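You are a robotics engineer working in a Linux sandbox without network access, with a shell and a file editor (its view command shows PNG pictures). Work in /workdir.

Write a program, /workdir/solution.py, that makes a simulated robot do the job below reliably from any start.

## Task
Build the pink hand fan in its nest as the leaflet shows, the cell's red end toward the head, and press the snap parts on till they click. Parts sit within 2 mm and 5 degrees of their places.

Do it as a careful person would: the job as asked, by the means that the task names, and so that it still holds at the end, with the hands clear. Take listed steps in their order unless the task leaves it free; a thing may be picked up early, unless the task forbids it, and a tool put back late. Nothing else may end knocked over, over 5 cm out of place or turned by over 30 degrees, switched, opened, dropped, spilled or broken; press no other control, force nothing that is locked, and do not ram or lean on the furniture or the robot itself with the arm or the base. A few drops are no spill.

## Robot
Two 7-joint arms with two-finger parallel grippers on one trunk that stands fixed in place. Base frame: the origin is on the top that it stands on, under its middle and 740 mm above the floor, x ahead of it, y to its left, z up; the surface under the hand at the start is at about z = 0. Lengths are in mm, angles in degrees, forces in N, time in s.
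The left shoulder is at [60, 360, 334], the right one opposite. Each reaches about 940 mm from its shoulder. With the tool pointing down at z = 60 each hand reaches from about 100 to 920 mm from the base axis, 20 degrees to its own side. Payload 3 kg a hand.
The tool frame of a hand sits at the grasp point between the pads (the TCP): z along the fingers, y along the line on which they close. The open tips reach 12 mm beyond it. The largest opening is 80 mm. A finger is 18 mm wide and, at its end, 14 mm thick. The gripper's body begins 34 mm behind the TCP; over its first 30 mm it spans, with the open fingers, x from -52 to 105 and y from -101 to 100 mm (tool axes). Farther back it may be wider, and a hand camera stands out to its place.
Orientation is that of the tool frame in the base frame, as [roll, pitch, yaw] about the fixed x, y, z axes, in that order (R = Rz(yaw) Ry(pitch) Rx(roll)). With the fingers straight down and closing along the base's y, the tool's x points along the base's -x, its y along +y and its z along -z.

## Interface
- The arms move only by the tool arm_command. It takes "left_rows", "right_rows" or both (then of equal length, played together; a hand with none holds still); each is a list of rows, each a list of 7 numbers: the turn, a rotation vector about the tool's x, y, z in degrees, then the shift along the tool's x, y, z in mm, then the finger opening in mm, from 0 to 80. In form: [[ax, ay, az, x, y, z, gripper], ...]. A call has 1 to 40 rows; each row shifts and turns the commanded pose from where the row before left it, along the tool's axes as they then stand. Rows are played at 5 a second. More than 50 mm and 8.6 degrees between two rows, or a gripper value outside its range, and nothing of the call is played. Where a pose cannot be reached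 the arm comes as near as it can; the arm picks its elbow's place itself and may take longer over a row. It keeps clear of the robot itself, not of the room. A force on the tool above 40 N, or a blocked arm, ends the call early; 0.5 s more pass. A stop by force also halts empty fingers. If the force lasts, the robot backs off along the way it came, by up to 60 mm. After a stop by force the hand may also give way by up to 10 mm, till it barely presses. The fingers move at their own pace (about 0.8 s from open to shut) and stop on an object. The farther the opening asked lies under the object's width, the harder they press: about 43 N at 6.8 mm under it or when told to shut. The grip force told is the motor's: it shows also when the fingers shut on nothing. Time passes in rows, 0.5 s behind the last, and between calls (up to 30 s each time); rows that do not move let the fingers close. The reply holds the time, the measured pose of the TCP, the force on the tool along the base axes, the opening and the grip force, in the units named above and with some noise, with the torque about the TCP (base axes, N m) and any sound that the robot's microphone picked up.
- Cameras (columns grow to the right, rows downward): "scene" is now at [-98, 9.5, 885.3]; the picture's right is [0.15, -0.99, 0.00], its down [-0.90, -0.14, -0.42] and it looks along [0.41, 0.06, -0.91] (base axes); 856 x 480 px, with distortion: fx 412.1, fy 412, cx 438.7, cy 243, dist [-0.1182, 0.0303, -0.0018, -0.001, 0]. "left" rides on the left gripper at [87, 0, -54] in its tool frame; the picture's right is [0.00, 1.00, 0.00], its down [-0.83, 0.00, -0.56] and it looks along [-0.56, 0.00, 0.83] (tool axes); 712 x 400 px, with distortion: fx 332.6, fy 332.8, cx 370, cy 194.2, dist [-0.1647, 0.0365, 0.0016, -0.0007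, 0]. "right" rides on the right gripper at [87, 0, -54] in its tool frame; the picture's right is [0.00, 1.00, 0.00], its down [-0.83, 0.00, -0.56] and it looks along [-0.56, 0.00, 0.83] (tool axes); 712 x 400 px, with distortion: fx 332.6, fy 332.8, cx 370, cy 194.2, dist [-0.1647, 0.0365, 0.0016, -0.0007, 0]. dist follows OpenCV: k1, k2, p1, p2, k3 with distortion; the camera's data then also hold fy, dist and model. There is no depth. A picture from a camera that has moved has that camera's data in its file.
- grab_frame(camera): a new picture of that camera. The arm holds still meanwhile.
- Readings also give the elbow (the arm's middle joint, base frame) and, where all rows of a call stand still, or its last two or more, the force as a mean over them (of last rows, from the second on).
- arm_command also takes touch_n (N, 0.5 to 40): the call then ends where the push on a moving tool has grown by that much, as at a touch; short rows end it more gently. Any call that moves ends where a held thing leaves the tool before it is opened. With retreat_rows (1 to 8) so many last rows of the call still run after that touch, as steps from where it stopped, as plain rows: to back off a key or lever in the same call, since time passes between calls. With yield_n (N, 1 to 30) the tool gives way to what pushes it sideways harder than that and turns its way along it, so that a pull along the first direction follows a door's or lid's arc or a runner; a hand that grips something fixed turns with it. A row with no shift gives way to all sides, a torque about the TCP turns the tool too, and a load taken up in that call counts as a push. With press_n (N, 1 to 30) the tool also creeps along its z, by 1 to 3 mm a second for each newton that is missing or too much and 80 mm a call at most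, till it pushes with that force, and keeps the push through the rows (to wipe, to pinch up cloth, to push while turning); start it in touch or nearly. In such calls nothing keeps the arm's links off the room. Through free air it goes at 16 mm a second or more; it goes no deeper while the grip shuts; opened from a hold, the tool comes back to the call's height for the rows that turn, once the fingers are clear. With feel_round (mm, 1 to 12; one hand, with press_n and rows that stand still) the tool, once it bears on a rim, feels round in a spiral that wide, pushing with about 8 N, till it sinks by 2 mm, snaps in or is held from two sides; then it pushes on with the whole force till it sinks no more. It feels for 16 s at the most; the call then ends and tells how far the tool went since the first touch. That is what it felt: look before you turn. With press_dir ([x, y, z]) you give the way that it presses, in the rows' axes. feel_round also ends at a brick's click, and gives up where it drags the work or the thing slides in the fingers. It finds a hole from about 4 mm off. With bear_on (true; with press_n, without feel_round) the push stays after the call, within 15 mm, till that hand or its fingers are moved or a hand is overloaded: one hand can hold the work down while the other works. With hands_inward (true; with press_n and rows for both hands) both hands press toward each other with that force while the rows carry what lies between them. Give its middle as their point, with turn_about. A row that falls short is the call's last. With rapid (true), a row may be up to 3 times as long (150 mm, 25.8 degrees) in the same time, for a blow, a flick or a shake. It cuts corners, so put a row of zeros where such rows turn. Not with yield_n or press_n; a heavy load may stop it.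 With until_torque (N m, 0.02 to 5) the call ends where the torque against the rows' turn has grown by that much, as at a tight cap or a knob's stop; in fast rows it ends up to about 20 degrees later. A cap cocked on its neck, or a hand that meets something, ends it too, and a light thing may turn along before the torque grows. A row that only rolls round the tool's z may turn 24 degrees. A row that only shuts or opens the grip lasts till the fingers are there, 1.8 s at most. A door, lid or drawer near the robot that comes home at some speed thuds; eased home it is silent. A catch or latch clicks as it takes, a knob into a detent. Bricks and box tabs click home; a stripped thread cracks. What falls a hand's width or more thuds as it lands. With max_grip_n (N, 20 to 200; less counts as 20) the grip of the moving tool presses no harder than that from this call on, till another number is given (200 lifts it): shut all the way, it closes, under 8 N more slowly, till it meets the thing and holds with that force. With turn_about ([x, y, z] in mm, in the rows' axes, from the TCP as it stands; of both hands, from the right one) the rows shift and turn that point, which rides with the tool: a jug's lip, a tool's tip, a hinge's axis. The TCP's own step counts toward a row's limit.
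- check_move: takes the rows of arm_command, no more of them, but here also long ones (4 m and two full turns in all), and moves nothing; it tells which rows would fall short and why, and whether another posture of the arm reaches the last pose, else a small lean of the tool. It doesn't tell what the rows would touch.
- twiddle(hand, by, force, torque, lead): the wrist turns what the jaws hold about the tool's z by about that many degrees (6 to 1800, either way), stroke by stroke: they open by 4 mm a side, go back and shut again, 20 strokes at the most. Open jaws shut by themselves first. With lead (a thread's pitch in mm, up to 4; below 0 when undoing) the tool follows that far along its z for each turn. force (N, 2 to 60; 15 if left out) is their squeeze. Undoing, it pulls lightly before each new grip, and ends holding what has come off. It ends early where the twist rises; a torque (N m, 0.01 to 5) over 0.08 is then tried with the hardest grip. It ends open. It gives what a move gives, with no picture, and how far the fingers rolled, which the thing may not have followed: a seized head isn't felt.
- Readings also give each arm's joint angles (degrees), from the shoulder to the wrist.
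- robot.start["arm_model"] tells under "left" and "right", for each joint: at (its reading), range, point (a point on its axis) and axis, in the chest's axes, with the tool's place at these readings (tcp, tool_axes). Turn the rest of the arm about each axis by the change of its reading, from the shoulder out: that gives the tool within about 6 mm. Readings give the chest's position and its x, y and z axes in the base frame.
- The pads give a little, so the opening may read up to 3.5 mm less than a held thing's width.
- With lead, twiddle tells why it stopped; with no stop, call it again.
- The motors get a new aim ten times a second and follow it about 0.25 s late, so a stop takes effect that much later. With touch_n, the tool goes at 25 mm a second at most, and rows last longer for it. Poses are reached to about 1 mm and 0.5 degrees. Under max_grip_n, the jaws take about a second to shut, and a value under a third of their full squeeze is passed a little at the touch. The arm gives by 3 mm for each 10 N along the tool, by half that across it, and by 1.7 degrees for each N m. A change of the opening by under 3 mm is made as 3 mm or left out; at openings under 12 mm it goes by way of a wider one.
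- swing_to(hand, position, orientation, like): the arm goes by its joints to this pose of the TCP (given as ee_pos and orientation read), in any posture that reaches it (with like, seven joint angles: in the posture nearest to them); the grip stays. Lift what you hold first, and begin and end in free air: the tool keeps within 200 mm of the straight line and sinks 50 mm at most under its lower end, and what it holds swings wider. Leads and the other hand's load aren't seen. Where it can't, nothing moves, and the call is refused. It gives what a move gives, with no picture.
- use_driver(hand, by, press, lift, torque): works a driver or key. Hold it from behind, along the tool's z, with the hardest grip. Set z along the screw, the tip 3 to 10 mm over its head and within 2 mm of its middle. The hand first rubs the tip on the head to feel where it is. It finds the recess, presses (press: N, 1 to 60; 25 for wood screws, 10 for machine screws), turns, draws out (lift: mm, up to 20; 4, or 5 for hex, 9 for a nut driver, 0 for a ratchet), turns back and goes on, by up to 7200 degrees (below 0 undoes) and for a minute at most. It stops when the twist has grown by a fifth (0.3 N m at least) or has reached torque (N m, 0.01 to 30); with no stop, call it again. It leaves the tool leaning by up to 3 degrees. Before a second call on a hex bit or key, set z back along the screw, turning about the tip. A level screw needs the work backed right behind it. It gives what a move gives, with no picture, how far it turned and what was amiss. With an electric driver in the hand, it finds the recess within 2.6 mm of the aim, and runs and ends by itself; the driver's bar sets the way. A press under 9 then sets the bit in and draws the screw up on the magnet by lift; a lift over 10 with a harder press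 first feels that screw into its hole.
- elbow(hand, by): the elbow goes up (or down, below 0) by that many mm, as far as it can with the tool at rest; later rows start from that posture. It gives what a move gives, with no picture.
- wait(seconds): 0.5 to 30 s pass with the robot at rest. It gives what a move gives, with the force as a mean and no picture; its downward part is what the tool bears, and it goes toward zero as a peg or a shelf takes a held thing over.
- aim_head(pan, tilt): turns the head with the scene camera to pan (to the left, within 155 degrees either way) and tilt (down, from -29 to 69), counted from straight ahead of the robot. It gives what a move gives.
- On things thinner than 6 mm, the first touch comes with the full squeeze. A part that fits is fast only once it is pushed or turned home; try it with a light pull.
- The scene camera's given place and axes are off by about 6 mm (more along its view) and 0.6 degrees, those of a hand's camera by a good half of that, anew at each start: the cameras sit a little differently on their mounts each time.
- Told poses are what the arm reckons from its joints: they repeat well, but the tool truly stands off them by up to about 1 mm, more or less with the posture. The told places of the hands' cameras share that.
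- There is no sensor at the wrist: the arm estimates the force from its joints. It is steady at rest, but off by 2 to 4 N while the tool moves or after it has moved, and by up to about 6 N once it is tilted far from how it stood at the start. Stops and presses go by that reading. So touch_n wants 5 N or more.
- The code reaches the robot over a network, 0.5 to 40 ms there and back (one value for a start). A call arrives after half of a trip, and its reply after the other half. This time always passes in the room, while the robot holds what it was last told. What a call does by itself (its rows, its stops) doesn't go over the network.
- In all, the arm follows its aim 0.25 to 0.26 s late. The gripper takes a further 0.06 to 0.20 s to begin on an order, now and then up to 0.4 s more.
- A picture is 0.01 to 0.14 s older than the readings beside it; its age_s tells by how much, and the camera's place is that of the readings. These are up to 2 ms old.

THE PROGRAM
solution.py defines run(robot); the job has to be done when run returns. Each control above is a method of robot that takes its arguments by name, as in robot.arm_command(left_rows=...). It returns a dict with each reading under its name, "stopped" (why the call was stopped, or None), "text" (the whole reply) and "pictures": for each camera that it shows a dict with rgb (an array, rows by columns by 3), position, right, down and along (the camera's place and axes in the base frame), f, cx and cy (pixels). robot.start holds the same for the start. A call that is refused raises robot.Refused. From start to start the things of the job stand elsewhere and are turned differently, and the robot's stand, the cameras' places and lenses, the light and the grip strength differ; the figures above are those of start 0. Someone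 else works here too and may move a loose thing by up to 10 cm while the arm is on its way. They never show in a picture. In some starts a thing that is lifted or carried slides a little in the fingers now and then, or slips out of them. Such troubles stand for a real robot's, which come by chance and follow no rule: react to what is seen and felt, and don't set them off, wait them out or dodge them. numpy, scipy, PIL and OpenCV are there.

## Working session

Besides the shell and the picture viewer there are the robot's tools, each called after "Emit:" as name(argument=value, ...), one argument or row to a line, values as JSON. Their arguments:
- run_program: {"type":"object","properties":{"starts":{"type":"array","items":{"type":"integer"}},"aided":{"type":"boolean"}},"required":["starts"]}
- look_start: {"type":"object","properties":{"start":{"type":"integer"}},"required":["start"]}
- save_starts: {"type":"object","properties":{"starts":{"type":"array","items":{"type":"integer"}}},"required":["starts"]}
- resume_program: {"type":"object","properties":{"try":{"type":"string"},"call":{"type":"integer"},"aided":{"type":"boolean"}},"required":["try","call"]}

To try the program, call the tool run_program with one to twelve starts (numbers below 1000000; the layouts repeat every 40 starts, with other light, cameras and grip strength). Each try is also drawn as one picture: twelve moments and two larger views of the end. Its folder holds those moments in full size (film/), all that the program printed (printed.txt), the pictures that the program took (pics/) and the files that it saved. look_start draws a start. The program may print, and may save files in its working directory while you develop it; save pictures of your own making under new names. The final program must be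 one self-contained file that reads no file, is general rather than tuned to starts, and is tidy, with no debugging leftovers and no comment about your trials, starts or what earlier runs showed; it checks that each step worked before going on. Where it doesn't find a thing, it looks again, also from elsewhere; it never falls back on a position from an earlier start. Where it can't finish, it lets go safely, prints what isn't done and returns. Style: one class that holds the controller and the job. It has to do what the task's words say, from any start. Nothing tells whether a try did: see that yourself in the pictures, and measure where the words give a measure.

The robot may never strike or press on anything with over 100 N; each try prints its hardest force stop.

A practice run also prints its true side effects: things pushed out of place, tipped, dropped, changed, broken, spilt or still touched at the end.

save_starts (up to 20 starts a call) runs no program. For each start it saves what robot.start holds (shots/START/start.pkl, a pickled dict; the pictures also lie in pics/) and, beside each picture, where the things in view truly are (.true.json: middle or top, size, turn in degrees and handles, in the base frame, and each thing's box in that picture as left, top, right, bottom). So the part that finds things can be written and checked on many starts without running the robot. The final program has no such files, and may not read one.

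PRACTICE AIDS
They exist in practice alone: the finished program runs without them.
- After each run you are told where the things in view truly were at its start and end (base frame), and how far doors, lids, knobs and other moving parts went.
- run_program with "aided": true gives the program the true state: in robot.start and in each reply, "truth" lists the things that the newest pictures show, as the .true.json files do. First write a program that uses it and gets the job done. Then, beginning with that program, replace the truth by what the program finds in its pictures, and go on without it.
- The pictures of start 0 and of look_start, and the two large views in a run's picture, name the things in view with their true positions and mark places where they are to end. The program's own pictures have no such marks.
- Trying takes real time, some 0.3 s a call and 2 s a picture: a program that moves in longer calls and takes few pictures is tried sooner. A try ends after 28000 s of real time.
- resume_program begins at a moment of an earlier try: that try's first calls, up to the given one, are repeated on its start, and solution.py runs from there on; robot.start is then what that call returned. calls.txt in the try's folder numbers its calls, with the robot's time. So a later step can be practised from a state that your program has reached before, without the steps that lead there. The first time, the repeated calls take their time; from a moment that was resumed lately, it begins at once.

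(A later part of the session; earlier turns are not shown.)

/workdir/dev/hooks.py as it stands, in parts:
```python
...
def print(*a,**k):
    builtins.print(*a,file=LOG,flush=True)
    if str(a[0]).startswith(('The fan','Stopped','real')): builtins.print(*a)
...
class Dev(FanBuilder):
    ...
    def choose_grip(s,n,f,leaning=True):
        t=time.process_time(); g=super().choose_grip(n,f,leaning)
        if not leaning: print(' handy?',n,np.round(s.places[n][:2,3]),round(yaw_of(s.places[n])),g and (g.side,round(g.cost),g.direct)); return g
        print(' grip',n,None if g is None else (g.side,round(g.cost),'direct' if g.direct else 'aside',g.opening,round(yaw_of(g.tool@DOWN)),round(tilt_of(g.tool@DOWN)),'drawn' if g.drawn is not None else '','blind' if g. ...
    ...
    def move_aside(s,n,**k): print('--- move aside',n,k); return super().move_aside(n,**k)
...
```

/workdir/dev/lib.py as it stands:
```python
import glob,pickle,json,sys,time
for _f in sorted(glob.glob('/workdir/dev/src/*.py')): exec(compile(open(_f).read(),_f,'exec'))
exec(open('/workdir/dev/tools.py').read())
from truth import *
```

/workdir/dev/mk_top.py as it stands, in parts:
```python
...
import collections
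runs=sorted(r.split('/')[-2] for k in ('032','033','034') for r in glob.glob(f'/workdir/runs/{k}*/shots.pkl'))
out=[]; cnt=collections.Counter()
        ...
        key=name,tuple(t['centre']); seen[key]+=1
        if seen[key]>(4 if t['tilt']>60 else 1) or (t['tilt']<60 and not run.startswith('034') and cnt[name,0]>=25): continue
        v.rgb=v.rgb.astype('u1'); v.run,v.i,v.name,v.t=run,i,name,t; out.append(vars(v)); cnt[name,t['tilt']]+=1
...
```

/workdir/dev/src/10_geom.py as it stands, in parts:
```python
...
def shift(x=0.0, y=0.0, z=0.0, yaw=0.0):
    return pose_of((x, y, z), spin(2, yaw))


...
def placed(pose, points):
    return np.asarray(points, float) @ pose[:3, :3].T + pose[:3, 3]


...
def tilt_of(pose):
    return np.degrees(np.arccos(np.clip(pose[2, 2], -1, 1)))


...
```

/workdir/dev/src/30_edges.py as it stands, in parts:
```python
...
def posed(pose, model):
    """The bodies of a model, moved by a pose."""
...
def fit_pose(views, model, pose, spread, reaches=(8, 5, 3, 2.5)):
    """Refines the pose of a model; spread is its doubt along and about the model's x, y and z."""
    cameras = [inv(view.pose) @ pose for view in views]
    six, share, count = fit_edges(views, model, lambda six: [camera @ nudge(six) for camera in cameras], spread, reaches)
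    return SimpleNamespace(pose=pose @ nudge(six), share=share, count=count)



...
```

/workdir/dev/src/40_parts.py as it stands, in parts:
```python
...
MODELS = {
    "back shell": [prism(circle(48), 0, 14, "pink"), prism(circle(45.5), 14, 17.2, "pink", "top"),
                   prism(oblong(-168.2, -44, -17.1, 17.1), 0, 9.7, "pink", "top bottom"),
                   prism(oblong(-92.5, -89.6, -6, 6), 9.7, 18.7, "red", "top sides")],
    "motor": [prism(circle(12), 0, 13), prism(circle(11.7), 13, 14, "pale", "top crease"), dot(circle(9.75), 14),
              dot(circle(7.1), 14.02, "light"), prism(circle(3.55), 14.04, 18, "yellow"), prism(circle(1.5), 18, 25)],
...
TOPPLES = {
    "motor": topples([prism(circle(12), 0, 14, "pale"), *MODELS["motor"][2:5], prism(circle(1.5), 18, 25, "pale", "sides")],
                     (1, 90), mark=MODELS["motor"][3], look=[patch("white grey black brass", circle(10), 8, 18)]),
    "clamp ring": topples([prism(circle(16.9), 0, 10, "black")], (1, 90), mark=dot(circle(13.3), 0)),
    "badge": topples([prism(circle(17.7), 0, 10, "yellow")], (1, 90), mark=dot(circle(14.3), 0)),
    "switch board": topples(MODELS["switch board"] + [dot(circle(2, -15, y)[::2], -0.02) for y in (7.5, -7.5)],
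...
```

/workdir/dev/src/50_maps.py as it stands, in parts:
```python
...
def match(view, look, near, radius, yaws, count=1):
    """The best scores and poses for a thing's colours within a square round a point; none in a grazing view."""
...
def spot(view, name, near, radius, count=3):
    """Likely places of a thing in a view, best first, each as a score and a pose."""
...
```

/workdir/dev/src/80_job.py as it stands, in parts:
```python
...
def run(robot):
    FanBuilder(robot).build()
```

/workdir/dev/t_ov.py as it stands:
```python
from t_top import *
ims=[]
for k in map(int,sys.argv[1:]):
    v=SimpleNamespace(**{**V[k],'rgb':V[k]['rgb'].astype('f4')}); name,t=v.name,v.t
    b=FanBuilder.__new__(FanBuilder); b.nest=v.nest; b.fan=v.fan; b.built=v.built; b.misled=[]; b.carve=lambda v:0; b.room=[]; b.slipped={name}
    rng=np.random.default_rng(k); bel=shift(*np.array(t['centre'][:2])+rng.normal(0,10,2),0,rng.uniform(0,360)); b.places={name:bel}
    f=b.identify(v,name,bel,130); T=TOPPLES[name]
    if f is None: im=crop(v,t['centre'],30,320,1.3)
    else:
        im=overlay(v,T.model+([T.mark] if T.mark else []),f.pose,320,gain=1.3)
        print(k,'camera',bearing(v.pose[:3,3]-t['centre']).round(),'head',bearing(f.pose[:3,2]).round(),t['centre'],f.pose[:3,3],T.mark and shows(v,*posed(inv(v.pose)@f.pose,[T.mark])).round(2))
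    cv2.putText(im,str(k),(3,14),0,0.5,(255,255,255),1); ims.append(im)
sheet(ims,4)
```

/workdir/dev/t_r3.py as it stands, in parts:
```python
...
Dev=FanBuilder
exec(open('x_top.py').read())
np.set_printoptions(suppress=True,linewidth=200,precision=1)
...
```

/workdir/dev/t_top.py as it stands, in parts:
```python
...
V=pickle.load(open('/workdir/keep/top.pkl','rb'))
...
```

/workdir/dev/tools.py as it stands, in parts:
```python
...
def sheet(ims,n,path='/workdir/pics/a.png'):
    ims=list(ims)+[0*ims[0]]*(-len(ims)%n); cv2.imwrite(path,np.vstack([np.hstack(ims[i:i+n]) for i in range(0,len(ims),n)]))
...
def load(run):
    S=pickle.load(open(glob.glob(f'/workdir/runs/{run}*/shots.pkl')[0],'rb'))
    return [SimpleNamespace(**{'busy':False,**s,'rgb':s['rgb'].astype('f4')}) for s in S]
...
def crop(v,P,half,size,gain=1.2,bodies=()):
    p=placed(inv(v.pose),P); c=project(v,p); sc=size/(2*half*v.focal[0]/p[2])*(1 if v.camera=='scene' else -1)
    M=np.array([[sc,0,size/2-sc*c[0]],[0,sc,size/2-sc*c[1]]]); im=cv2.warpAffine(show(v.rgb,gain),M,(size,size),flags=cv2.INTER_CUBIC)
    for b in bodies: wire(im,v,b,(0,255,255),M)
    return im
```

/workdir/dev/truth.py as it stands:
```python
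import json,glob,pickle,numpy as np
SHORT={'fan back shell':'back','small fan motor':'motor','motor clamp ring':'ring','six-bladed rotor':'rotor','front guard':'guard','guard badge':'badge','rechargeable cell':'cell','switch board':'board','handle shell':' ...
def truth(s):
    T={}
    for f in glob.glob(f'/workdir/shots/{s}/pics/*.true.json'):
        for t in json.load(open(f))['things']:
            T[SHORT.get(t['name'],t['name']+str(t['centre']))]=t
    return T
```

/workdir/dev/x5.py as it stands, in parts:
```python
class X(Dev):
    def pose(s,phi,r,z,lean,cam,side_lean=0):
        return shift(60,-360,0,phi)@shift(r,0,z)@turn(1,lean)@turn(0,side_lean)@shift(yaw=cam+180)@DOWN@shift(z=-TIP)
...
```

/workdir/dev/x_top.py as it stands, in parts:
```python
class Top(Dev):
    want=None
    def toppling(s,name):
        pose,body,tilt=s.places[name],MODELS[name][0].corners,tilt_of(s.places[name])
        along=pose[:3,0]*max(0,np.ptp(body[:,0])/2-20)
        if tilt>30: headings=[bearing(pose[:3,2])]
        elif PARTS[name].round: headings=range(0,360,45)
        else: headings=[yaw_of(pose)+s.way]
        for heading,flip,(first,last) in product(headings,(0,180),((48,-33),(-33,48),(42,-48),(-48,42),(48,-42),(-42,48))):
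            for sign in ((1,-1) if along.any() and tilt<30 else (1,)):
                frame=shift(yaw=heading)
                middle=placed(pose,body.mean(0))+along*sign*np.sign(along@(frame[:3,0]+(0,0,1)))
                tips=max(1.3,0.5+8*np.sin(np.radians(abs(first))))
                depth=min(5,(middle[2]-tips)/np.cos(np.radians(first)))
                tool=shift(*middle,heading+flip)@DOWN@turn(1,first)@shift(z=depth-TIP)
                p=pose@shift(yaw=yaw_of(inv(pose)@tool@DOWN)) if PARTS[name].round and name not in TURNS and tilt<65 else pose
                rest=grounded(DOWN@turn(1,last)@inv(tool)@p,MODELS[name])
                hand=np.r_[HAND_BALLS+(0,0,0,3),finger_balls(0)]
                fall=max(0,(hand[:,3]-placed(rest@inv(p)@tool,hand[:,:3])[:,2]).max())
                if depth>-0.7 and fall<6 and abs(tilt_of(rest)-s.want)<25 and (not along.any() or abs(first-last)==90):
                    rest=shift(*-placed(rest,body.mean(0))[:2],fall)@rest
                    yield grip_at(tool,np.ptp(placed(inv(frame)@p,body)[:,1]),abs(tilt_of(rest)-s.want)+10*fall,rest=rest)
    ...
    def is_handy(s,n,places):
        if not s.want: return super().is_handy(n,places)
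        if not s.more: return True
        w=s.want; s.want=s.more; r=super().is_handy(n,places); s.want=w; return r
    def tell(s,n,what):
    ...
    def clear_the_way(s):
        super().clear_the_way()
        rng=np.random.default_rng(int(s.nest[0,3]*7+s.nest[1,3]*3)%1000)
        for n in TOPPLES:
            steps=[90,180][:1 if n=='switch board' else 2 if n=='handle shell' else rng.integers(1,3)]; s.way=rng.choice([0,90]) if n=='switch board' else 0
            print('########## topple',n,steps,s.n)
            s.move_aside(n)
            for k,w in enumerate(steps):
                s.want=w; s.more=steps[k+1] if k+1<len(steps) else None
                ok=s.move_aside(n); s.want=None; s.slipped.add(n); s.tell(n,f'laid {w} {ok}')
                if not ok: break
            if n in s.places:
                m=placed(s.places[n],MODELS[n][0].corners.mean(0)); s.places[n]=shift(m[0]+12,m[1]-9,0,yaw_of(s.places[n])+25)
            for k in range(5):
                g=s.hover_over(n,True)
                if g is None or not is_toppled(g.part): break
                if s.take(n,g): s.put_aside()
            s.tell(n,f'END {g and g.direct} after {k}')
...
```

```bash
cd /workdir/dev; python - <<'E'
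s=open('x_top.py').read()
s=s.replace("depth>-0.7","depth>-1").replace("pose,body,tilt=s.places[name],MODELS[name][0].corners,","pose,body,tilt=s.places[name],MODELS[name][int(name=='switch board')].corners,")
s=s.replace('''        if not s.want: return super().is_handy(n,places)
        if not s.more: return True
        w=s.want; s.want=s.more; r=super().is_handy(n,places); s.want=w; return r''','''        if not s.more: return True if s.want else super().is_handy(n,places)
        now=s.want,s.places; s.want,s.places=s.more,places; g=s.choose_grip(n,False,leaning=False); s.want,s.places=now; return g is not None and g.cost<250''')
s=s.replace("    want=None\n","    want=more=None\n").replace("            s.move_aside(n)\n            for k,w","            s.more=90; s.move_aside(n)\n            for k,w").replace("ok=s.move_aside(n); s.want=None;","ok=s.move_aside(n); s.want=s.more=None;")
s=s.replace("steps=[90,180][:1 if n=='switch board' else","steps=[90,180][:1 if n in('switch board','motor') else")
open('x_top.py','w').write(s)
E
timeout 300 python t_r3.py 2>&1 | grep -v spot; cd ..; python dev/build.py hooks.py x_top.py
```

```text
motor 90 64 left 103 rest 81
motor 180 4 right 120 rest 162
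clamp ring 90 16 right 107 rest 81
clamp ring 180 4 left 192 rest 162
badge 90 16 right 68 rest 81
badge 180 4 left 128 rest 162
switch board 90 4 left 246 rest 81
handle shell 90 14 NO GRIP
push button 90 16 right 68 rest 81
push button 180 4 left 112 rest 162
switch board 90 4 left 103 rest 81
1888 lines
```

Emit:
run_program(
  starts=[241,243,249,252,256,262],
  aided=true,
)

```text
start 241: the program ran to its end; ended at 1345 s after 875 calls; force stops 0; side effects: none; picture: runs/035_start241/film.png
truly, at the start (base frame, mm): fan back shell middle [292.0, 597.0, 10.0], turned 92.0 degrees; small fan motor middle [201.0, 20.0, 13.0], turned 104.0 degrees; switch board middle [189.0, 495.0, 10.0], turned -96.0 degrees; motor clamp ring middle [413.0, 218.0, 5.0], turned 90.0 degrees; six-bladed rotor middle [386.0, 119.0, 7.0], turned -103.0 degrees; front guard middle [422.0, 842.0, 16.0], turned -20.0 degrees; guard badge middle [58.0, 188.0, 5.0], turned -56.0 degrees; rechargeable cell middle [436.0, 282.0, 9.0], turned 45.0 degrees; handle shell middle [156.0, 733.0, 9.0], turned -35.0 degrees; push button middle [160.0, 157.0, 5.0], turned -120.0 degrees; hand fan leaflet middle [594.0, 402.0, 133.0], turned -89.0 degrees; unfinished fan middle [381.0, -63.0, 34.0], turned -93.0 degrees; unfinished fan middle [466.0, -148.0, 34.0], turned -87.0 degrees; unfinished fan middle [466.0, -228.0, 34.0], turned -92.0 degrees
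truly, at the end (base frame, mm): fan back shell middle [353.0, 430.0, 20.0], turned -90.0 degrees; small fan motor middle [413.0, 430.0, 25.0], turned -124.0 degrees; switch board middle [263.0, 831.0, 10.0], turned -92.0 degrees; motor clamp ring middle [240.0, 58.0, 17.0], turned -26.0 degrees; six-bladed rotor middle [386.0, 119.0, 7.0], turned -103.0 degrees; front guard middle [422.0, 842.0, 16.0], turned -20.0 degrees; guard badge middle [247.0, 92.0, 5.0], turned 78.0 degrees; rechargeable cell middle [436.0, 282.0, 9.0], turned 45.0 degrees
Stopped: the clamp ring can't be reached. Not fitted: clamp ring, rotor, front guard, badge, cell, switch board, handle shell, push button.
real 1110 cpu 231

start 243: the program ran to its end; ended at 1477 s after 926 calls; force stops 0; side effects: none; picture: runs/035_start243/film.png
truly, at the start (base frame, mm): fan back shell middle [366.0, 215.0, 10.0], turned -85.0 degrees; small fan motor middle [104.0, -220.0, 13.0], turned -98.0 degrees; switch board middle [257.0, -257.0, 10.0], turned -152.0 degrees; motor clamp ring middle [423.0, -329.0, 5.0], turned 14.0 degrees; six-bladed rotor middle [295.0, -319.0, 7.0], turned -110.0 degrees; front guard middle [538.0, 393.0, 16.0], turned -160.0 degrees; guard badge middle [407.0, -227.0, 5.0], turned 151.0 degrees; rechargeable cell middle [396.0, 26.0, 19.0], turned -65.0 degrees; handle shell middle [361.0, 375.0, 9.0], turned -18.0 degrees; push button middle [455.0, -107.0, 5.0], turned -35.0 degrees; hand fan leaflet middle [610.0, 54.0, 133.0], turned -88.0 degrees; unfinished fan middle [466.0, -547.0, 34.0], turned -87.0 degrees; unfinished fan middle [381.0, -463.0, 34.0], turned -93.0 degrees; unfinished fan middle [466.0, -628.0, 34.0],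 turned -92.0 degrees; unfinished fan middle [291.0, -549.0, 34.0], turned -85.0 degrees; unfinished fan middle [291.0, -622.0, 34.0], turned -94.0 degrees
truly, at the end (base frame, mm): fan back shell middle [354.0, 29.0, 20.0], turned -90.0 degrees; switch board middle [335.0, -216.0, 10.0], turned -136.0 degrees; motor clamp ring middle [414.0, 29.0, 24.0], turned -17.0 degrees; six-bladed rotor middle [414.0, 29.0, 37.0], turned -90.0 degrees; front guard middle [414.0, 29.0, 40.0], turned 163.0 degrees; rechargeable cell middle [411.0, -137.0, 9.0], turned 94.0 degrees; handle shell middle [472.0, -234.0, 14.0], turned 81.0 degrees; push button middle [263.0, -220.0, 5.0], turned -80.0 degrees
Stopped: the badge can't be reached. Not fitted: badge, cell, switch board, handle shell, push button.
real 1176 cpu 254

start 249: the program ran to its end; ended at 1445 s after 1019 calls; force stops 1, the hardest at 40 N; side effects: none; picture: runs/035_start249/film.png
truly, at the start (base frame, mm): fan back shell middle [361.0, 213.0, 10.0], turned -102.0 degrees; small fan motor middle [412.0, -299.0, 13.0], turned 78.0 degrees; switch board middle [217.0, -228.0, 10.0], turned 97.0 degrees; motor clamp ring middle [425.0, -78.0, 5.0], turned 73.0 degrees; six-bladed rotor middle [550.0, -281.0, 7.0], turned 82.0 degrees; front guard middle [466.0, 361.0, 16.0], turned -76.0 degrees; guard badge middle [137.0, -80.0, 5.0], turned 129.0 degrees; rechargeable cell middle [290.0, -384.0, 9.0], turned -91.0 degrees; handle shell middle [261.0, 352.0, 9.0], turned -124.0 degrees; push button middle [191.0, 84.0, 5.0], turned 25.0 degrees; hand fan leaflet middle [627.0, 30.0, 133.0], turned -90.0 degrees; unfinished fan middle [381.0, -463.0, 34.0], turned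 -93.0 degrees; unfinished fan middle [466.0, -548.0, 34.0], turned -87.0 degrees; cell rest middle [288.0, -135.0, 9.0], turned -90.0 degrees
truly, at the end (base frame, mm): 
Stopped: the back shell would not go into its place. Not fitted: back shell, motor, clamp ring, rotor, front guard, badge, cell, switch board, handle shell, push button.
real 1224 cpu 258

start 252: the program ran to its end; ended at 1733 s after 1060 calls; force stops 0; side effects: none; picture: runs/035_start252/film.png
truly, at the start (base frame, mm): fan back shell middle [364.0, 71.0, 10.0], turned -107.0 degrees; small fan motor middle [459.0, -219.0, 13.0], turned 113.0 degrees; switch board middle [487.0, -373.0, 10.0], turned 88.0 degrees; motor clamp ring middle [276.0, -334.0, 5.0], turned -137.0 degrees; six-bladed rotor middle [570.0, -372.0, 7.0], turned -121.0 degrees; front guard middle [406.0, 220.0, 16.0], turned -97.0 degrees; guard badge middle [416.0, -363.0, 5.0], turned 106.0 degrees; rechargeable cell middle [104.0, -165.0, 9.0], turned -29.0 degrees; handle shell middle [233.0, 255.0, 9.0], turned 73.0 degrees; push button middle [315.0, -434.0, 5.0], turned 48.0 degrees; hand fan leaflet middle [627.0, -70.0, 133.0], turned -90.0 degrees; cell rest middle [288.0, -235.0, 9.0], turned -90.0 degrees; unfinished fan middle [381.0, -563.0, 34.0], turned -93.0 degrees; unfinished fan middle [466.0, -647.0, 34.0], turned -87.0 degrees; unfinished fan middle [291.0, -649.0, 34.0], turned -85.0 degrees
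truly, at the end (base frame, mm): 
Stopped: the clamp ring can't be reached. Not fitted: clamp ring, rotor, front guard, badge, cell, switch board, handle shell, push button.
real 1409 cpu 347

start 256: the program ran to its end; ended at 1540 s after 970 calls; force stops 0; side effects: none; picture: runs/035_start256/film.png
truly, at the start (base frame, mm): fan back shell middle [362.0, 55.0, 10.0], turned -96.0 degrees; small fan motor middle [311.0, -335.0, 13.0], turned -91.0 degrees; switch board middle [200.0, -8.0, 10.0], turned 129.0 degrees; motor clamp ring middle [92.0, -185.0, 5.0], turned -179.0 degrees; six-bladed rotor middle [360.0, -415.0, 7.0], turned -96.0 degrees; front guard middle [432.0, 252.0, 16.0], turned -131.0 degrees; guard badge middle [487.0, -323.0, 5.0], turned -94.0 degrees; rechargeable cell middle [423.0, -217.0, 9.0], turned -126.0 degrees; handle shell middle [188.0, 200.0, 9.0], turned -168.0 degrees; push button middle [180.0, -89.0, 5.0], turned -146.0 degrees; hand fan leaflet middle [627.0, -70.0, 133.0], turned -90.0 degrees; cell rest middle [288.0, -235.0, 9.0], turned -90.0 degrees; unfinished fan middle [381.0, -563.0, 34.0], turned -93.0 degrees; unfinished fan middle [466.0, -648.0, 34.0], turned -87.0 degrees; unfinished fan middle [291.0, -649.0, 34.0], turned -85.0 degrees
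truly, at the end (base frame, mm): fan back shell middle [353.0, -71.0, 20.0], turned -90.0 degrees; small fan motor middle [414.0, -71.0, 25.0], turned 125.0 degrees; switch board middle [291.0, 134.0, 10.0], turned 134.0 degrees; motor clamp ring middle [397.0, -288.0, 5.0], turned 159.0 degrees; six-bladed rotor middle [360.0, -415.0, 7.0], turned -96.0 degrees; front guard middle [432.0, 252.0, 16.0], turned -131.0 degrees; guard badge middle [418.0, -421.0, 5.0], turned -12.0 degrees; rechargeable cell middle [423.0, -217.0, 9.0], turned -126.0 degrees; handle shell middle [196.0, 160.0, 9.0], turned 134.0 degrees; push button middle [414.0, -319.0, 5.0], turned -13.0 degrees
Stopped: the clamp ring can't be reached. Not fitted: clamp ring, rotor, front guard, badge, cell, switch board, handle shell, push button.
real 1254 cpu 294

start 262: the program ran to its end; ended at 1273 s after 819 calls; force stops 0; side effects: none; picture: runs/035_start262/film.png
truly, at the start (base frame, mm): fan back shell middle [379.0, 176.0, 10.0], turned -84.0 degrees; small fan motor middle [194.0, -5.0, 13.0], turned 111.0 degrees; switch board middle [341.0, -333.0, 10.0], turned 46.0 degrees; motor clamp ring middle [156.0, -156.0, 5.0], turned 75.0 degrees; six-bladed rotor middle [474.0, -228.0, 7.0], turned -79.0 degrees; front guard middle [241.0, 363.0, 16.0], turned -143.0 degrees; guard badge middle [298.0, -341.0, 5.0], turned 56.0 degrees; rechargeable cell middle [426.0, -112.0, 9.0], turned 109.0 degrees; handle shell middle [176.0, 179.0, 9.0], turned -7.0 degrees; push button middle [296.0, -64.0, 5.0], turned 166.0 degrees; hand fan leaflet middle [617.0, 68.0, 133.0], turned -89.0 degrees; unfinished fan middle [466.0, -547.0, 34.0], turned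 -87.0 degrees; unfinished fan middle [381.0, -463.0, 34.0], turned -93.0 degrees; unfinished fan middle [466.0, -628.0, 34.0], turned -92.0 degrees; unfinished fan middle [291.0, -549.0, 34.0], turned -85.0 degrees; unfinished fan middle [291.0, -622.0, 34.0], turned -94.0 degrees
truly, at the end (base frame, mm): 
Stopped: the clamp ring can't be reached. Not fitted: clamp ring, rotor, front guard, badge, cell, switch board, handle shell, push button.
real 1034 cpu 222
```

```bash
cd /workdir; cat > dev/tt <<'E'
#!/bin/bash
# tt RUN: one line per toppled part
for f in /workdir/runs/$1_start*/log.txt; do echo "== $(basename $(dirname $f))"; grep -E "^##### (laid|END)|^########## |STOP" $f | sed -E 's/array//; s/\((left|right) hand\)//; s/ true .* mine/ mine/; s/\(\(\[[^]]*\]\), //; s/(motor|clamp ring|badge|switch board|handle shell|push button) mine/->/; s/STOP ([0-9]+).*(limit|left the tool).*/STOP \1 \2/' | tr '\n' ' ' | sed 's/########## topple/\n/g; s/#####/|/g' | cut -c1-200; echo; done
E
chmod +x dev/tt; dev/tt 035
```

```text
== 035_start241

 motor [90] 31 | laid 90 True -> 81) | END True after 1 -> 0) 
 clamp ring [90, 180] 119 | laid 90 True -> 81) | laid 180 False -> 180) | END None after 1 -> 41) 
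 badge [90, 180] 255 | laid 90 True -> 81) | laid 180 False -> 180) | END False after 1 -> 0) 
 switch board [90] 353 | laid 90 True -> 81) | END True after 1 -> 0) 
 handle shell [90, 180] 435 | laid 90 True -> 90) | laid 180 True -> 180) | END True after 2 -> 0) 
 push button [90, 180] 576 | laid 90 True -> 81) | laid 180 True -> 171) | END True after 2 -> 0) 

== 035_start243

 motor [90] 66 | laid 90 True -> 81) | END None after 0 -> False 
 clamp ring [90, 180] 176 | laid 90 True -> 81) | laid 180 False -> 180) | END True after 2 -> 0) 
 badge [90] 282 | laid 90 False -> 37) | END False after 0 -> 36) 
 switch board [90] 348 | laid 90 False -> 0) | END True after 0 -> 0) 
 handle shell [90, 180] 416 | laid 90 True -> 90) | laid 180 False -> 18) | END False after 0 -> 18) 
 push button [90, 180] 487 | laid 90 False -> 0) | END True after 0 -> 0)   STOP 626 left the tool 

== 035_start249

 motor [90] 47 | laid 90 True -> 81) | END True after 1 -> 0) 
 clamp ring [90] 118   STOP 135 limit | laid 90 True -> 81) | END True after 2 -> 0) 
 badge [90, 180] 227 | laid 90 True -> 81) | laid 180 False -> 180) | END False after 4 -> 99) 
 switch board [90] 431 | laid 90 False -> 0) | END True after 0 -> 0) 
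 handle shell [90, 180] 501   STOP 547 left the tool | laid 90 False -> 1) | END False after 0 -> 0) 
 push button [90] 566 | laid 90 True -> 81) | END True after 1 -> 0)   STOP 843 left the tool 

== 035_start252

 motor [90] 56 | laid 90 True -> 81) | END True after 1 -> 0) 
 clamp ring [90, 180] 129 | laid 90 True -> 81) | laid 180 False -> 180) | END None after 1 -> 40) 
 badge [90] 374 | laid 90 False -> 0) | END True after 0 -> 0) 
 switch board [90] 459 | laid 90 True -> 81) | END None after 1 -> 38) 
 handle shell [90, 180] 583 | laid 90 True -> 90) | laid 180 True -> 180) | END True after 2 -> 0) 
 push button [90, 180] 730 | laid 90 True -> 81) | laid 180 True -> 171) | END True after 0 -> 0) 

== 035_start256

 motor [90] 48 | laid 90 True -> 81) | END None after 0 -> False 
 clamp ring [90, 180] 151 | laid 90 True -> 81) | laid 180 False -> 180) | END None after 0 -> 43) 
 badge [90] 342 | laid 90 True -> 81)   STOP 452 left the tool | END False after 4 -> 1) 
 switch board [90] 482 | laid 90 False -> 0) | END True after 0 -> 0) 
 handle shell [90, 180] 552 | laid 90 True -> 90) | laid 180 True -> 180) | END True after 2 -> 0) 
 push button [90] 724 | laid 90 True -> 81) | END True after 2 -> 0) 

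== 035_start262

 motor [90] 53 | laid 90 True -> 81) | END True after 1 -> 0) 
 clamp ring [90] 124 | laid 90 True -> 81) | END None after 2 -> 180) 
 badge [90, 180] 324 | laid 90 True -> 81) | laid 180 False -> 180) | END False after 0 -> 1) 
 switch board [90] 390 | laid 90 False -> 0) | END True after 0 -> 0) 
 handle shell [90, 180] 447 | laid 90 True -> 90) | laid 180 True -> 180) | END True after 3 -> 0) 
 push button [90] 590 | laid 90 True -> 81) | END True after 2 -> 0) 
```

```bash
cd /workdir; f(){ echo "=== $1"; awk -v p="$2" -v q="$3" '$0~p{f=1} f{print} f&&$0~q{exit}' runs/035_start$1/log.txt | grep -vE "^ fit|handy|route" | sed -E 's/np.float64\(([0-9]+)[^)]*\)/\1/; s/array//; s/##### //; s/, .., .., .., \[.*//; s/(motor|clamp ring|badge|switch board|handle shell|push button) //; s/\[\[.*\]\]//' | uniq | cut -c1-120 | tail -n +$4 | head -$5; }; f 241 "topple clamp" "END" 12 32; f 262 "topple clamp" "END" 12 36; f 249 "topple badge" END 16 40
```

```text
=== 241
 grip ('left', 133, 'aside', 48, 90, 33
 take True 152 32.6 35.9
 lower 1.1  [-1.3  0.5  1.5] 158
 aside True [ 318.11   80.3  -136.91]
laid 90 True true ([288.0, 78.0, 5.0], 180, 69.0) mine (([313.2,  80.3,  17.3]), 81)
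--- move aside {}
 grip ('left', 114, 'aside', 48, 0, 48
 unsure True
seen False true ([288.0, 78.0, 5.0], 180, 69.0) mine (([289.6,  78.2,   0.9]), 10)
 grip None 0.0
seen True true ([288.0, 78.0, 5.0], 180, 69.0) mine (([287.8,  77.7,   4.5]), 180)
 grip None 0.0
seen True true ([288.0, 78.0, 5.0], 180, 69.0) mine (([287.9,  77.9,   4.5]), 180)
 grip None 0.0
seen True true ([288.0, 78.0, 5.0], 180, 69.0) mine (([288.1,  78. ,   5.1]), 180)
 grip None 0.0
laid 180 False true ([288.0, 78.0, 5.0], 180, 69.0) mine (([288.1,  78. ,   5.1]), 180)
 grip ('left', 38, 'direct', 49, -138, 0
seen True true ([288.0, 78.0, 5.0], 180, 69.0) mine (([288.1,  77.8,   4.9]), 180)
 grip ('left', 555, 'aside', 48, 141, 33
seen True true ([288.0, 78.0, 5.0], 180, 69.0) mine (([285.7,  79.6,   3.9]), 180)
 grip ('left', 542, 'aside', 48, 147, 33
 take True 191 32.3 36.0
  REFUSED swing_to left [245.  62.  76.] [42, 17, 4, 134, 7, 62, -172] [32, 11, 9, 155, 73, 49, 19] it found no way ther
 lower -3.0  [-2.  -2.   1.4] 199
 aside True [241.5   59.07   3.52]
 grip ('left', 501, 'aside', 48, -135, 42
 unsure False
seen False true ([241.0, 57.0, 17.0], 90, -46.0) mine False
 search clamp ring
survey 209 guard(419,842) rotor(387,118) badge(57,186) shell(333,598) rest(289,264) motor(263,-46) button(161,156) cell(
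  swing left [  1. 810. 194.] [-91.  -3.  -6. 145.  -1.  38. -97.] [ 8.  0. -8. -0. -1.  0.  0.] None
=== 262
 grip ('left', 104, 'aside', 42, 180, 33
 take True 157 32.5 35.7
 lower 0.8  [ 5.9 -2.3  0. ] 164
 aside True [ 159.95 -142.68  -36.97]
laid 90 True true ([177.0, -164.0, 5.0], 180, -122.0) mine (([ 163.5, -146.2,   17.3]), 81)
 grip ('left', 55, 'direct', 49, -60, 0
seen True true ([177.0, -164.0, 5.0], 180, -122.0) mine (([ 177.9, -164.4,    4.2]), 180)
 grip ('left', 591, 'aside', 48, 143, 33
seen True true ([177.0, -164.0, 5.0], 180, -122.0) mine (([ 175.3, -162.3,    4.1]), 180)
 grip ('left', 549, 'aside', 48, 146, 33
 take True 183 33.0 36.3
 lower -2.7  [ 3.9 -2.5  1.8] 190
 aside True [ 384.67 -224.45 -114.73]
 grip ('right', 468, 'aside', 48, 45, 42
 unsure True
seen False true ([387.0, -222.0, 17.0], 99, -45.0) mine (([ 405.6, -211.2,    9.5]), 9)
 grip ('right', 467, 'aside', 49, 19, 9
seen True true ([387.0, -222.0, 17.0], 99, -45.0) mine (([ 406.3, -211.2,    4.5]), 180)
 grip ('right', 616, 'aside', 48, 122, 33
seen True true ([387.0, -222.0, 17.0], 99, -45.0) mine (([ 404.2, -209.7,    4.5]), 180)
 grip ('right', 567, 'aside', 48, 124, 33
 take True 216 32.5 35.9
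 lower -2.3  [3.8 2.5 0.8] 222
 aside True [ 492.45 -323.72  -74.71]
 grip ('right', 545, 'aside', 48, -45, 22
seen True true ([490.0, -320.0, 17.0], 99, 85.0) mine (([ 478.2, -305.6,    4.1]), 180)
 grip ('right', 611, 'aside', 48, 162, 33
seen True true ([490.0, -320.0, 17.0], 99, 85.0) mine (([ 475.3, -303.6,    4.2]), 180)
 grip ('right', 546, 'aside', 48, -155, 33
 unsure True
seen False true ([490.0, -320.0, 17.0], 99, 85.0) mine (([ 470.5, -308.1,    1.7]), 180)
 grip ('right', 868, 'aside', 48, 138, 0
seen True true ([490.0, -320.0, 17.0], 99, 85.0) mine (([ 476.8, -303.8,    4. ]), 180)
 grip ('right', 566, 'aside', 48, 158, 33
seen True true ([490.0, -320.0, 17.0], 99, 85.0) mine (([ 475.5, -303.7,    4.1]), 180)
 grip ('right', 544, 'aside', 48, -159, 33
=== 249
laid 90 True true ([414.0, -121.0, 18.0], 83, -11.0) mine (([ 413.6, -120.6,   17.8]), 81)
--- move aside {}
 grip ('right', 130, 'aside', 49, 90, 48
seen True true ([414.0, -121.0, 18.0], 83, -11.0) mine (([ 416.3, -144.2,   15.6]), 36)
 grip None 0.0
seen True true ([414.0, -121.0, 18.0], 83, -11.0) mine (([ 416.7, -145.5,    5.9]), 180)
 grip None 0.0
seen True true ([414.0, -121.0, 18.0], 83, -11.0) mine (([ 416.2, -145.6,    6.4]), 180)
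 grip None 0.0
seen True true ([414.0, -121.0, 18.0], 83, -11.0) mine (([ 416.2, -145.6,    6.4]), 180)
 grip None 0.0
laid 180 False true ([414.0, -121.0, 18.0], 83, -11.0) mine (([ 416.2, -145.6,    6.4]), 180)
 grip ('right', 24, 'direct', 51, 1, 0
seen True true ([414.0, -121.0, 18.0], 83, -11.0) mine (([ 416.8, -145.6,    5.6]), 180)
 grip ('right', 644, 'aside', 49, 81, 33
  swing right [ 411. -179.   58.] [-51.  39.  59. 162.  -1. -10. -81.] [  1.  -1.  -4.  -0. -14.  -0.  11.] None
seen True true ([414.0, -121.0, 18.0], 83, -11.0) mine (([ 416.6, -144.3,    4.7]), 180)
 grip ('right', 611, 'aside', 49, 84, 33
 take True 302 34.3 30.0
 lower -1.0  [-1.4  1.8  0. ] 310
 aside True [ 419.08 -294.77  -71.68]
 grip ('left', 580, 'aside', 49, 0, 33
seen True true ([393.0, -295.0, 5.0], 180, -12.0) mine (([ 388.2, -295. ,    7.4]), 0)
 grip ('right', 459, 'aside', 51, 20, 0
seen True true ([393.0, -295.0, 5.0], 180, -12.0) mine (([ 393.2, -294.8,    5.1]), 180)
 grip ('right', 576, 'aside', 49, 158, 33
seen True true ([393.0, -295.0, 5.0], 180, -12.0) mine (([ 391. , -294.2,    4.5]), 180)
 grip ('right', 541, 'aside', 49, 158, 33
 take True 335 34.3 30.1
  REFUSED swing_to right [ 388. -210.   76.] [2, 19, 2, 140, 16, 52, -168] [36, 18, 4, 141, -41, 63, -17] it found no wa
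 lower -2.1  [-1.9  1.  -2.5] 342
 aside True [ 388.49 -215.06   50.89]
 grip ('right', 539, 'aside', 49, -90, 48
seen True true ([389.0, -240.0, 5.0], 180, -80.0) mine (([ 388.9, -239.9,    7.8]), 180)
 grip ('right', 555, 'aside', 49, -139, 33
seen True true ([389.0, -240.0, 5.0], 180, -80.0) mine (([ 387.8, -240.8,    5.2]), 180)
 grip ('right', 532, 'aside', 49, -137, 33
 take True 361 34.3 30.2
 lower -1.0  [-1.7 -1.   0.8] 368
 aside True [ 418.97 -295.14   29.32]
```

```bash
cd /workdir/dev; cat > v_tmp.py <<'E'
from lib import *
ims=[]
def last(run,name,k=-1,off=0):
    S=load(run); I=[i for i,v in enumerate(S) if v.tag=='hover '+name and v.camera!='scene' and name in v.places]; i=I[k]; v=S[i]
    c=placed(v.places[name],MODELS[name][0].corners.mean(0))
    im=crop(v,c,45,260,1.4,posed(v.places[name],MODELS[name])[:1] if off==0 else ()); cv2.putText(im,f"{run[-3:]}/{i} {tilt_of(v.places[name]):.0f}",(3,14),0,0.45,(255,255,255),1); ims.append(im)
for r in ('241','252','256','262'): last('035_start'+r,'clamp ring')
last('035_start252','switch board'); last('035_start243','badge'); last('035_start243','handle shell'); last('035_start262','badge'); last('035_start241','badge'); last('035_start256','badge')
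for r in ('243','256'):
    for k in (2,3): last('035_start'+r,'motor',k)
last('035_start249','back shell')
sheet(ims,5)
E
python v_tmp.py; cd ..; f(){ echo "=== $1"; awk -v p="$2" -v q="$3" '$0~p{f=1} f{print} f&&$0~q{exit}' runs/035_start$1/log.txt | grep -vE "handy|route" | sed -E 's/np.float64\(([0-9]+)[^)]*\)/\1/; s/array//; s/##### //; s/, .., .., .., \[.*//; s/(motor|clamp ring|badge|switch board|handle shell|push button) //; s/\[\[.*\]\]//' | uniq | cut -c1-120 | tail -n +$4 | head -$5; }; f 256 "topple motor" "END" 12 22; f 249 "^===== back" "Stopped" 1 24
```

```text
=== 256
 fit [ 188.48 -169.79   -0.  ] 0 tilt 0 0.8 66
seen True true ([188.0, -170.0, 13.0], 0, -100.0) mine (([ 188.5, -169.8,    6.5]), 0)
 grip ('left', 99, 'aside', 38, 180, 33
 take True 82 22.6 32.8
 lower -0.1  [2.  1.2 2.9] 89
 aside True [362.67 186.73 -73.33]
laid 90 True true ([363.0, 172.0, 12.0], 90, 1.0) mine (([362.7, 180.3,  12.9]), 81)
 grip ('left', 49, 'direct', 39, -66, 0
 fit [365.58 170.74  -4.71] 1 tilt 29 0.28 43
 fit [394.08 252.8   10.72] -4 tilt 39 0.27 42
 unsure False
seen False true ([363.0, 172.0, 12.0], 90, 1.0) mine False
 search motor
survey 98 shell(419,50) guard(433,250) rotor(361,-414) badge(487,-322) shell(189,200) rest(289,-236) ring(93,-186) butto
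 fit [353.67 177.47  -3.32] 3 tilt 40 0.34 54
 fit [207.79   2.31  -0.  ] 0 tilt 0 0.3 46
 fit [ 313.31 -190.54   11.34] -1 tilt 17 0.15 24
 fit [ 234.   -120.38    8.53] -6 tilt 47 0.27 41
 fit [ 308.37 -562.93  -10.41] 0 tilt 17 0.45 73
 fit [ 336.5  -284.75   -5.12] 0 tilt 26 0.26 38
 fit [211.7    0.34  -3.9 ] 3 tilt 22 0.39 63
 fit [ 325.98 -288.3    -1.11] 1 tilt 30 0.21 32
=== 249
===== back shell 637 1029.1
 grip back shell ('right', 103, 'direct', 49.3, 168, 0
 fit back shell [419.   200.53   0.03] -12 tilt 0 0.48 77
 fit back shell [419.   200.53   0.03] -12 tilt 0 0.49 78
seen True back shell true ([361.0, 213.0, 10.0], 0, -102.0) mine (([419. , 200.5,   7. ]), 0)
 grip back shell ('right', 79, 'direct', 49.3, -12, 0
 fit back shell [419.38 200.72   0.03] -12 tilt 0 0.72 112
 fit back shell [419.38 200.71   0.03] -12 tilt 0 0.72 112
seen True back shell true ([361.0, 213.0, 10.0], 0, -102.0) mine (([419.4, 200.7,   7. ]), 0)
 grip back shell ('right', 31, 'direct', 49.3, -12, 0
 gripped [-0.01  0.1  -0.32 -0.06] ('TRUE', [-6.3, 0.6, 4.2], 0, 0)
 take True 654 33.3 29.9
 slide True [ 0.  0. -0.] [0.73 0.73 0.73 0.73] ('TRUE', [-14.1, 183.2, 63.9], 0, -12)
 fan [ 0.34  0.05  0.09 -0.06] [0. 0. 0.]
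 lower 11.6  [-0.8 -0.8  0.8] 662
 slide False [ 0.57  0.42 -4.  ] [0.31 0.45 0.57 0.59] ('TRUE', [-15.4, 183.3, 63.6], 0, -12)
 insert False ([361.0, 213.0, 10.0], [0.0, 20.0], -102.0, 0)
 lower -0.4  [-1.3 -0.7  0.4] 674
 aside back shell True [234.83 201.65  45.09]
 grip back shell ('right', 16, 'direct', 49.3, 45, 0
 fit back shell [234.77 201.53   0.04] 45 tilt 0 0.92 146
seen True back shell true ([361.0, 213.0, 10.0], 0, -102.0) mine (([234.8, 201.5,   7. ]), 0)
 grip back shell ('right', 11, 'direct', 49.3, 45, 0
 gripped [ 0.21  0.12 -0.24 -0.08] ('TRUE', [-162.4, -81.3, 3.9], 0, -57)
```

View /workdir/pics/a.png

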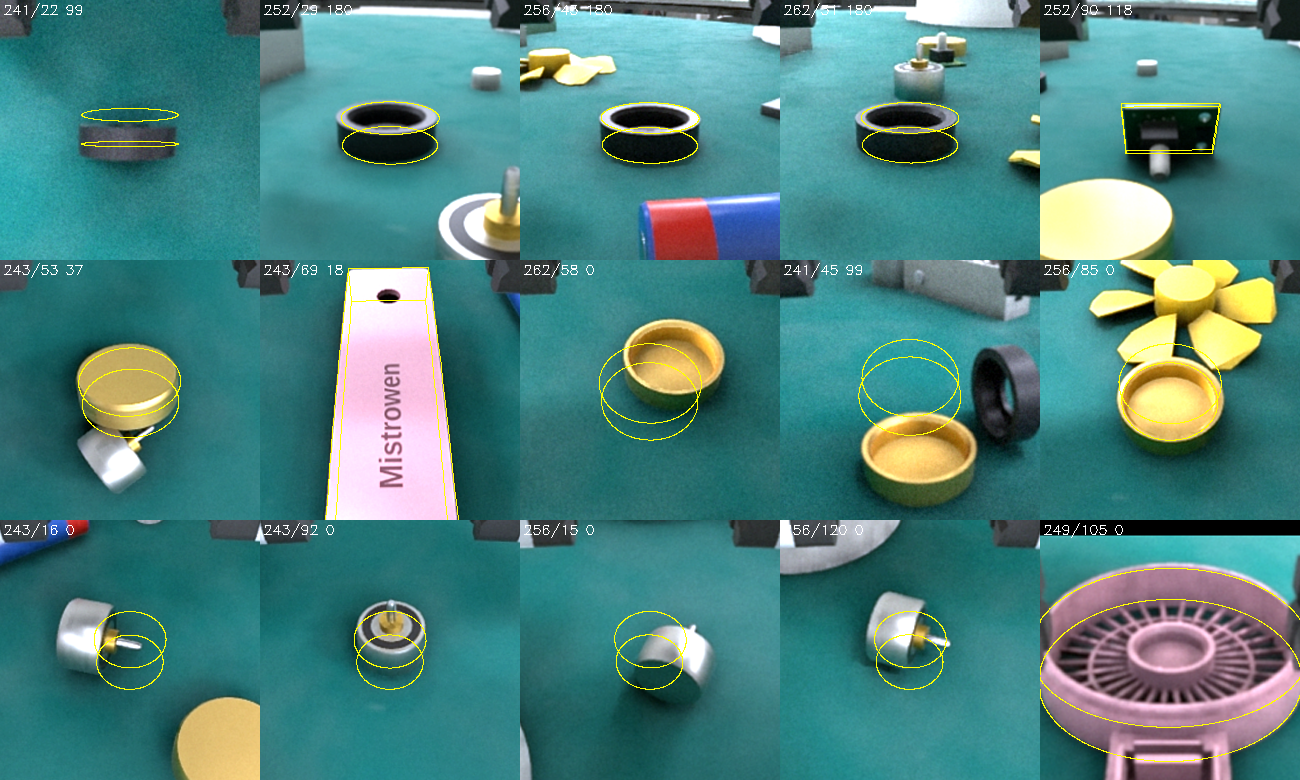

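```bash
cd /workdir/dev; sed -i "s/('032','033','034')/('032','033','034','035')/; s/not run.startswith('034') and cnt\[name,0\]>=25/cnt[name,0]>=35/" mk_top.py; python mk_top.py; cat > t_mot.py <<'E'
from t_top import *
name='motor'
def one(k):
    v=SimpleNamespace(**{**V[k],'rgb':V[k]['rgb'].astype('f4')}); t=v.t
    T=TOPPLES[name]; c=np.array(t['centre']); out=[]
    leads=match(v,T.look,c*(1,1,0),130,[0],2); old=spot(v,name,c*(1,1,0),130,1)
    guess=leads[0][1]; model=T.model
    camera,middle,fits=v.pose[:3,3],model[0].corners.mean(0),[]
    ray=placed(guess,middle)-camera
    for rest in T.rests:
        rest=shift(*-placed(rest,middle)[:2])@rest; point=camera+ray*(placed(rest,middle)[2]-camera[2])/ray[2]
        for yaw in np.arange(0,360,360 if rest[2,2]>.99 else 30):
            f=fit_pose([v],posed(rest,model),shift(*point[:2],0,yaw),[5,5,.6,.01,.01,15],(14,8,5,3,2.5)); f.pose=f.pose@rest; f.err=norm(placed(f.pose,(0,0,12.5))-c); fits.append(f)
    up=fits[0]; best=max(fits[1:],key=lambda f:f.count*f.share); good=max((f for f in fits[1:] if f.err<3.5),key=lambda f:f.count*f.share,default=None)
    s=lambda f:'-' if f is None else f'{f.share:.2f}/{f.count} e{f.err:.0f}'
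    return f"{k} {v.run[-7:]} tilt {t['tilt']} lead {leads[0][0]:.2f} d{norm(guess[:2,3]-c[:2]):.0f} next {leads[1][0]:.2f} old {old[0][0]:.2f} d{norm(old[0][1][:2,3]-c[:2]):.0f} | up {s(up)} | best {s(best)} | good {s(good)}"
K=[k for k,v in enumerate(V) if v['name']==name and v['t']['tilt']>60]+[k for k,v in enumerate(V) if v['name']==name and v['t']['tilt']<60][::4]
for l in mp.Pool(2).map(one,K,1): print(l)
E
OMP_NUM_THREADS=1 python t_mot.py
```

```text
[(('badge', 0), 35), (('badge', 88), 2), (('badge', 180), 21), (('clamp ring', 0), 35), (('clamp ring', 90), 5), (('clamp ring', 180), 38), (('handle shell', 0), 35), (('handle shell', 90), 8), (('handle shell', 180), 13), (('motor', 0), 35), (('motor', 90), 24), (('push button', 0), 35), (('push button', 89), 9), (('push button', 90), 8), (('push button', 180), 8), (('switch board', 0), 35), (('switch board', 2), 1), (('switch board', 118), 4)]
183 tart240 tilt 90 lead 0.84 d8 next 0.46 old 0.49 d0 | up 0.19/31 e11 | best 0.54/88 e1 | good 0.54/88 e1
184 tart240 tilt 90 lead 0.86 d8 next 0.49 old 0.41 d0 | up 0.21/36 e10 | best 0.60/98 e1 | good 0.60/98 e1
185 tart240 tilt 90 lead 0.80 d20 next 0.44 old 0.47 d100 | up 0.23/38 e20 | best 0.65/112 e1 | good 0.65/112 e1
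203 tart243 tilt 90 lead 0.79 d3 next 0.53 old 0.34 d53 | up 0.12/21 e6 | best 0.52/41 e1 | good 0.52/41 e1
221 tart243 tilt 90 lead 0.88 d7 next 0.51 old 0.52 d0 | up 0.15/25 e12 | best 0.62/103 e2 | good 0.62/103 e2
222 tart243 tilt 90 lead 0.83 d6 next 0.52 old 0.41 d0 | up 0.19/34 e7 | best 0.73/54 e2 | good 0.73/54 e2
223 tart243 tilt 90 lead 0.82 d8 next 0.56 old 0.64 d2 | up 0.16/26 e15 | best 0.87/59 e14 | good 0.55/91 e2
227 tart249 tilt 90 lead 0.77 d2 next 0.63 old 0.27 d74 | up 0.10/17 e3 | best 0.32/47 e10 | good -
228 tart249 tilt 90 lead 0.79 d92 next 0.49 old 0.26 d76 | up 0.08/14 e88 | best 0.23/18 e95 | good -
243 tart252 tilt 90 lead 0.80 d4 next 0.56 old 0.35 d0 | up 0.09/17 e6 | best 0.63/50 e1 | good 0.63/50 e1
244 tart252 tilt 90 lead 0.87 d6 next 0.57 old 0.43 d0 | up 0.14/25 e9 | best 0.52/47 e1 | good 0.52/47 e1
269 tart262 tilt 90 lead 0.84 d10 next 0.62 old 0.46 d0 | up 0.29/48 e11 | best 0.63/106 e1 | good 0.63/106 e1
281 tart241 tilt 90 lead 0.83 d11 next 0.21 old 0.42 d0 | up 0.19/32 e13 | best 0.66/111 e1 | good 0.66/111 e1
282 tart241 tilt 90 lead 0.81 d20 next 0.71 old 0.56 d3 | up 0.17/27 e19 | best 0.72/124 e1 | good 0.72/124 e1
306 tart243 tilt 90 lead 0.83 d7 next 0.67 old 0.41 d0 | up 0.17/28 e9 | best 0.47/35 e11 | good 0.41/27 e2
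312 tart249 tilt 90 lead 0.84 d10 next 0.40 old 0.43 d2 | up 0.25/41 e11 | best 0.55/92 e1 | good 0.55/92 e1
313 tart249 tilt 90 lead 0.82 d20 next 0.55 old 0.48 d2 | up 0.18/29 e21 | best 0.66/115 e0 | good 0.66/115 e0
328 tart252 tilt 90 lead 0.71 d3 next 0.48 old 0.30 d92 | up 0.19/32 e2 | best 0.72/48 e2 | good 0.72/48 e2
329 tart252 tilt 90 lead 0.87 d6 next 0.60 old 0.42 d0 | up 0.16/30 e7 | best 0.71/51 e3 | good 0.71/51 e3
336 tart256 tilt 90 lead 0.69 d2 next 0.40 old 0.19 d2 | up 0.15/25 e3 | best 0.42/28 e1 | good 0.42/28 e1
345 tart256 tilt 90 lead 0.83 d6 next 0.44 old 0.38 d0 | up 0.13/22 e10 | best 0.60/47 e11 | good 0.56/36 e2
346 tart256 tilt 90 lead 0.85 d6 next 0.40 old 0.40 d0 | up 0.21/38 e7 | best 0.74/51 e2 | good 0.74/51 e2
347 tart262 tilt 90 lead 0.84 d10 next 0.52 old 0.48 d0 | up 0.28/47 e11 | best 0.64/108 e2 | good 0.64/108 e2
348 tart262 tilt 90 lead 0.77 d18 next 0.57 old 0.64 d0 | up 0.17/27 e20 | best 0.58/101 e1 | good 0.58/101 e1
1 tart200 tilt 0 lead 0.81 d2 next 0.73 old 0.84 d0 | up 0.64/107 e1 | best 0.41/27 e3 | good 0.41/27 e3
22 tart208 tilt 0 lead 0.79 d4 next 0.30 old 0.83 d2 | up 0.66/111 e2 | best 0.22/37 e12 | good 0.34/23 e2
54 tart216 tilt 0 lead 0.83 d3 next 0.56 old 0.80 d2 | up 0.73/123 e1 | best 0.33/22 e2 | good 0.33/22 e2
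73 tart220 tilt 0 lead 0.86 d2 next 0.54 old 0.87 d0 | up 0.75/126 e1 | best 0.27/29 e9 | good 0.33/22 e3
101 tart209 tilt 0 lead 0.85 d3 next 0.41 old 0.86 d2 | up 0.78/130 e1 | best 0.33/22 e3 | good 0.33/22 e3
137 tart224 tilt 0 lead 0.80 d0 next 0.52 old 0.79 d0 | up 0.65/109 e2 | best 0.21/35 e10 | good 0.33/22 e3
166 tart234 tilt 0 lead 0.86 d3 next 0.48 old 0.88 d0 | up 0.80/133 e1 | best 0.39/26 e3 | good 0.39/26 e3
186 tart240 tilt 0 lead 0.85 d2 next 0.51 old 0.93 d0 | up 0.81/136 e1 | best 0.31/21 e3 | good 0.31/21 e3
226 tart249 tilt 0 lead 0.91 d0 next 0.52 old 0.75 d0 | up 0.72/131 e1 | best 0.30/20 e3 | good 0.30/20 e3
```

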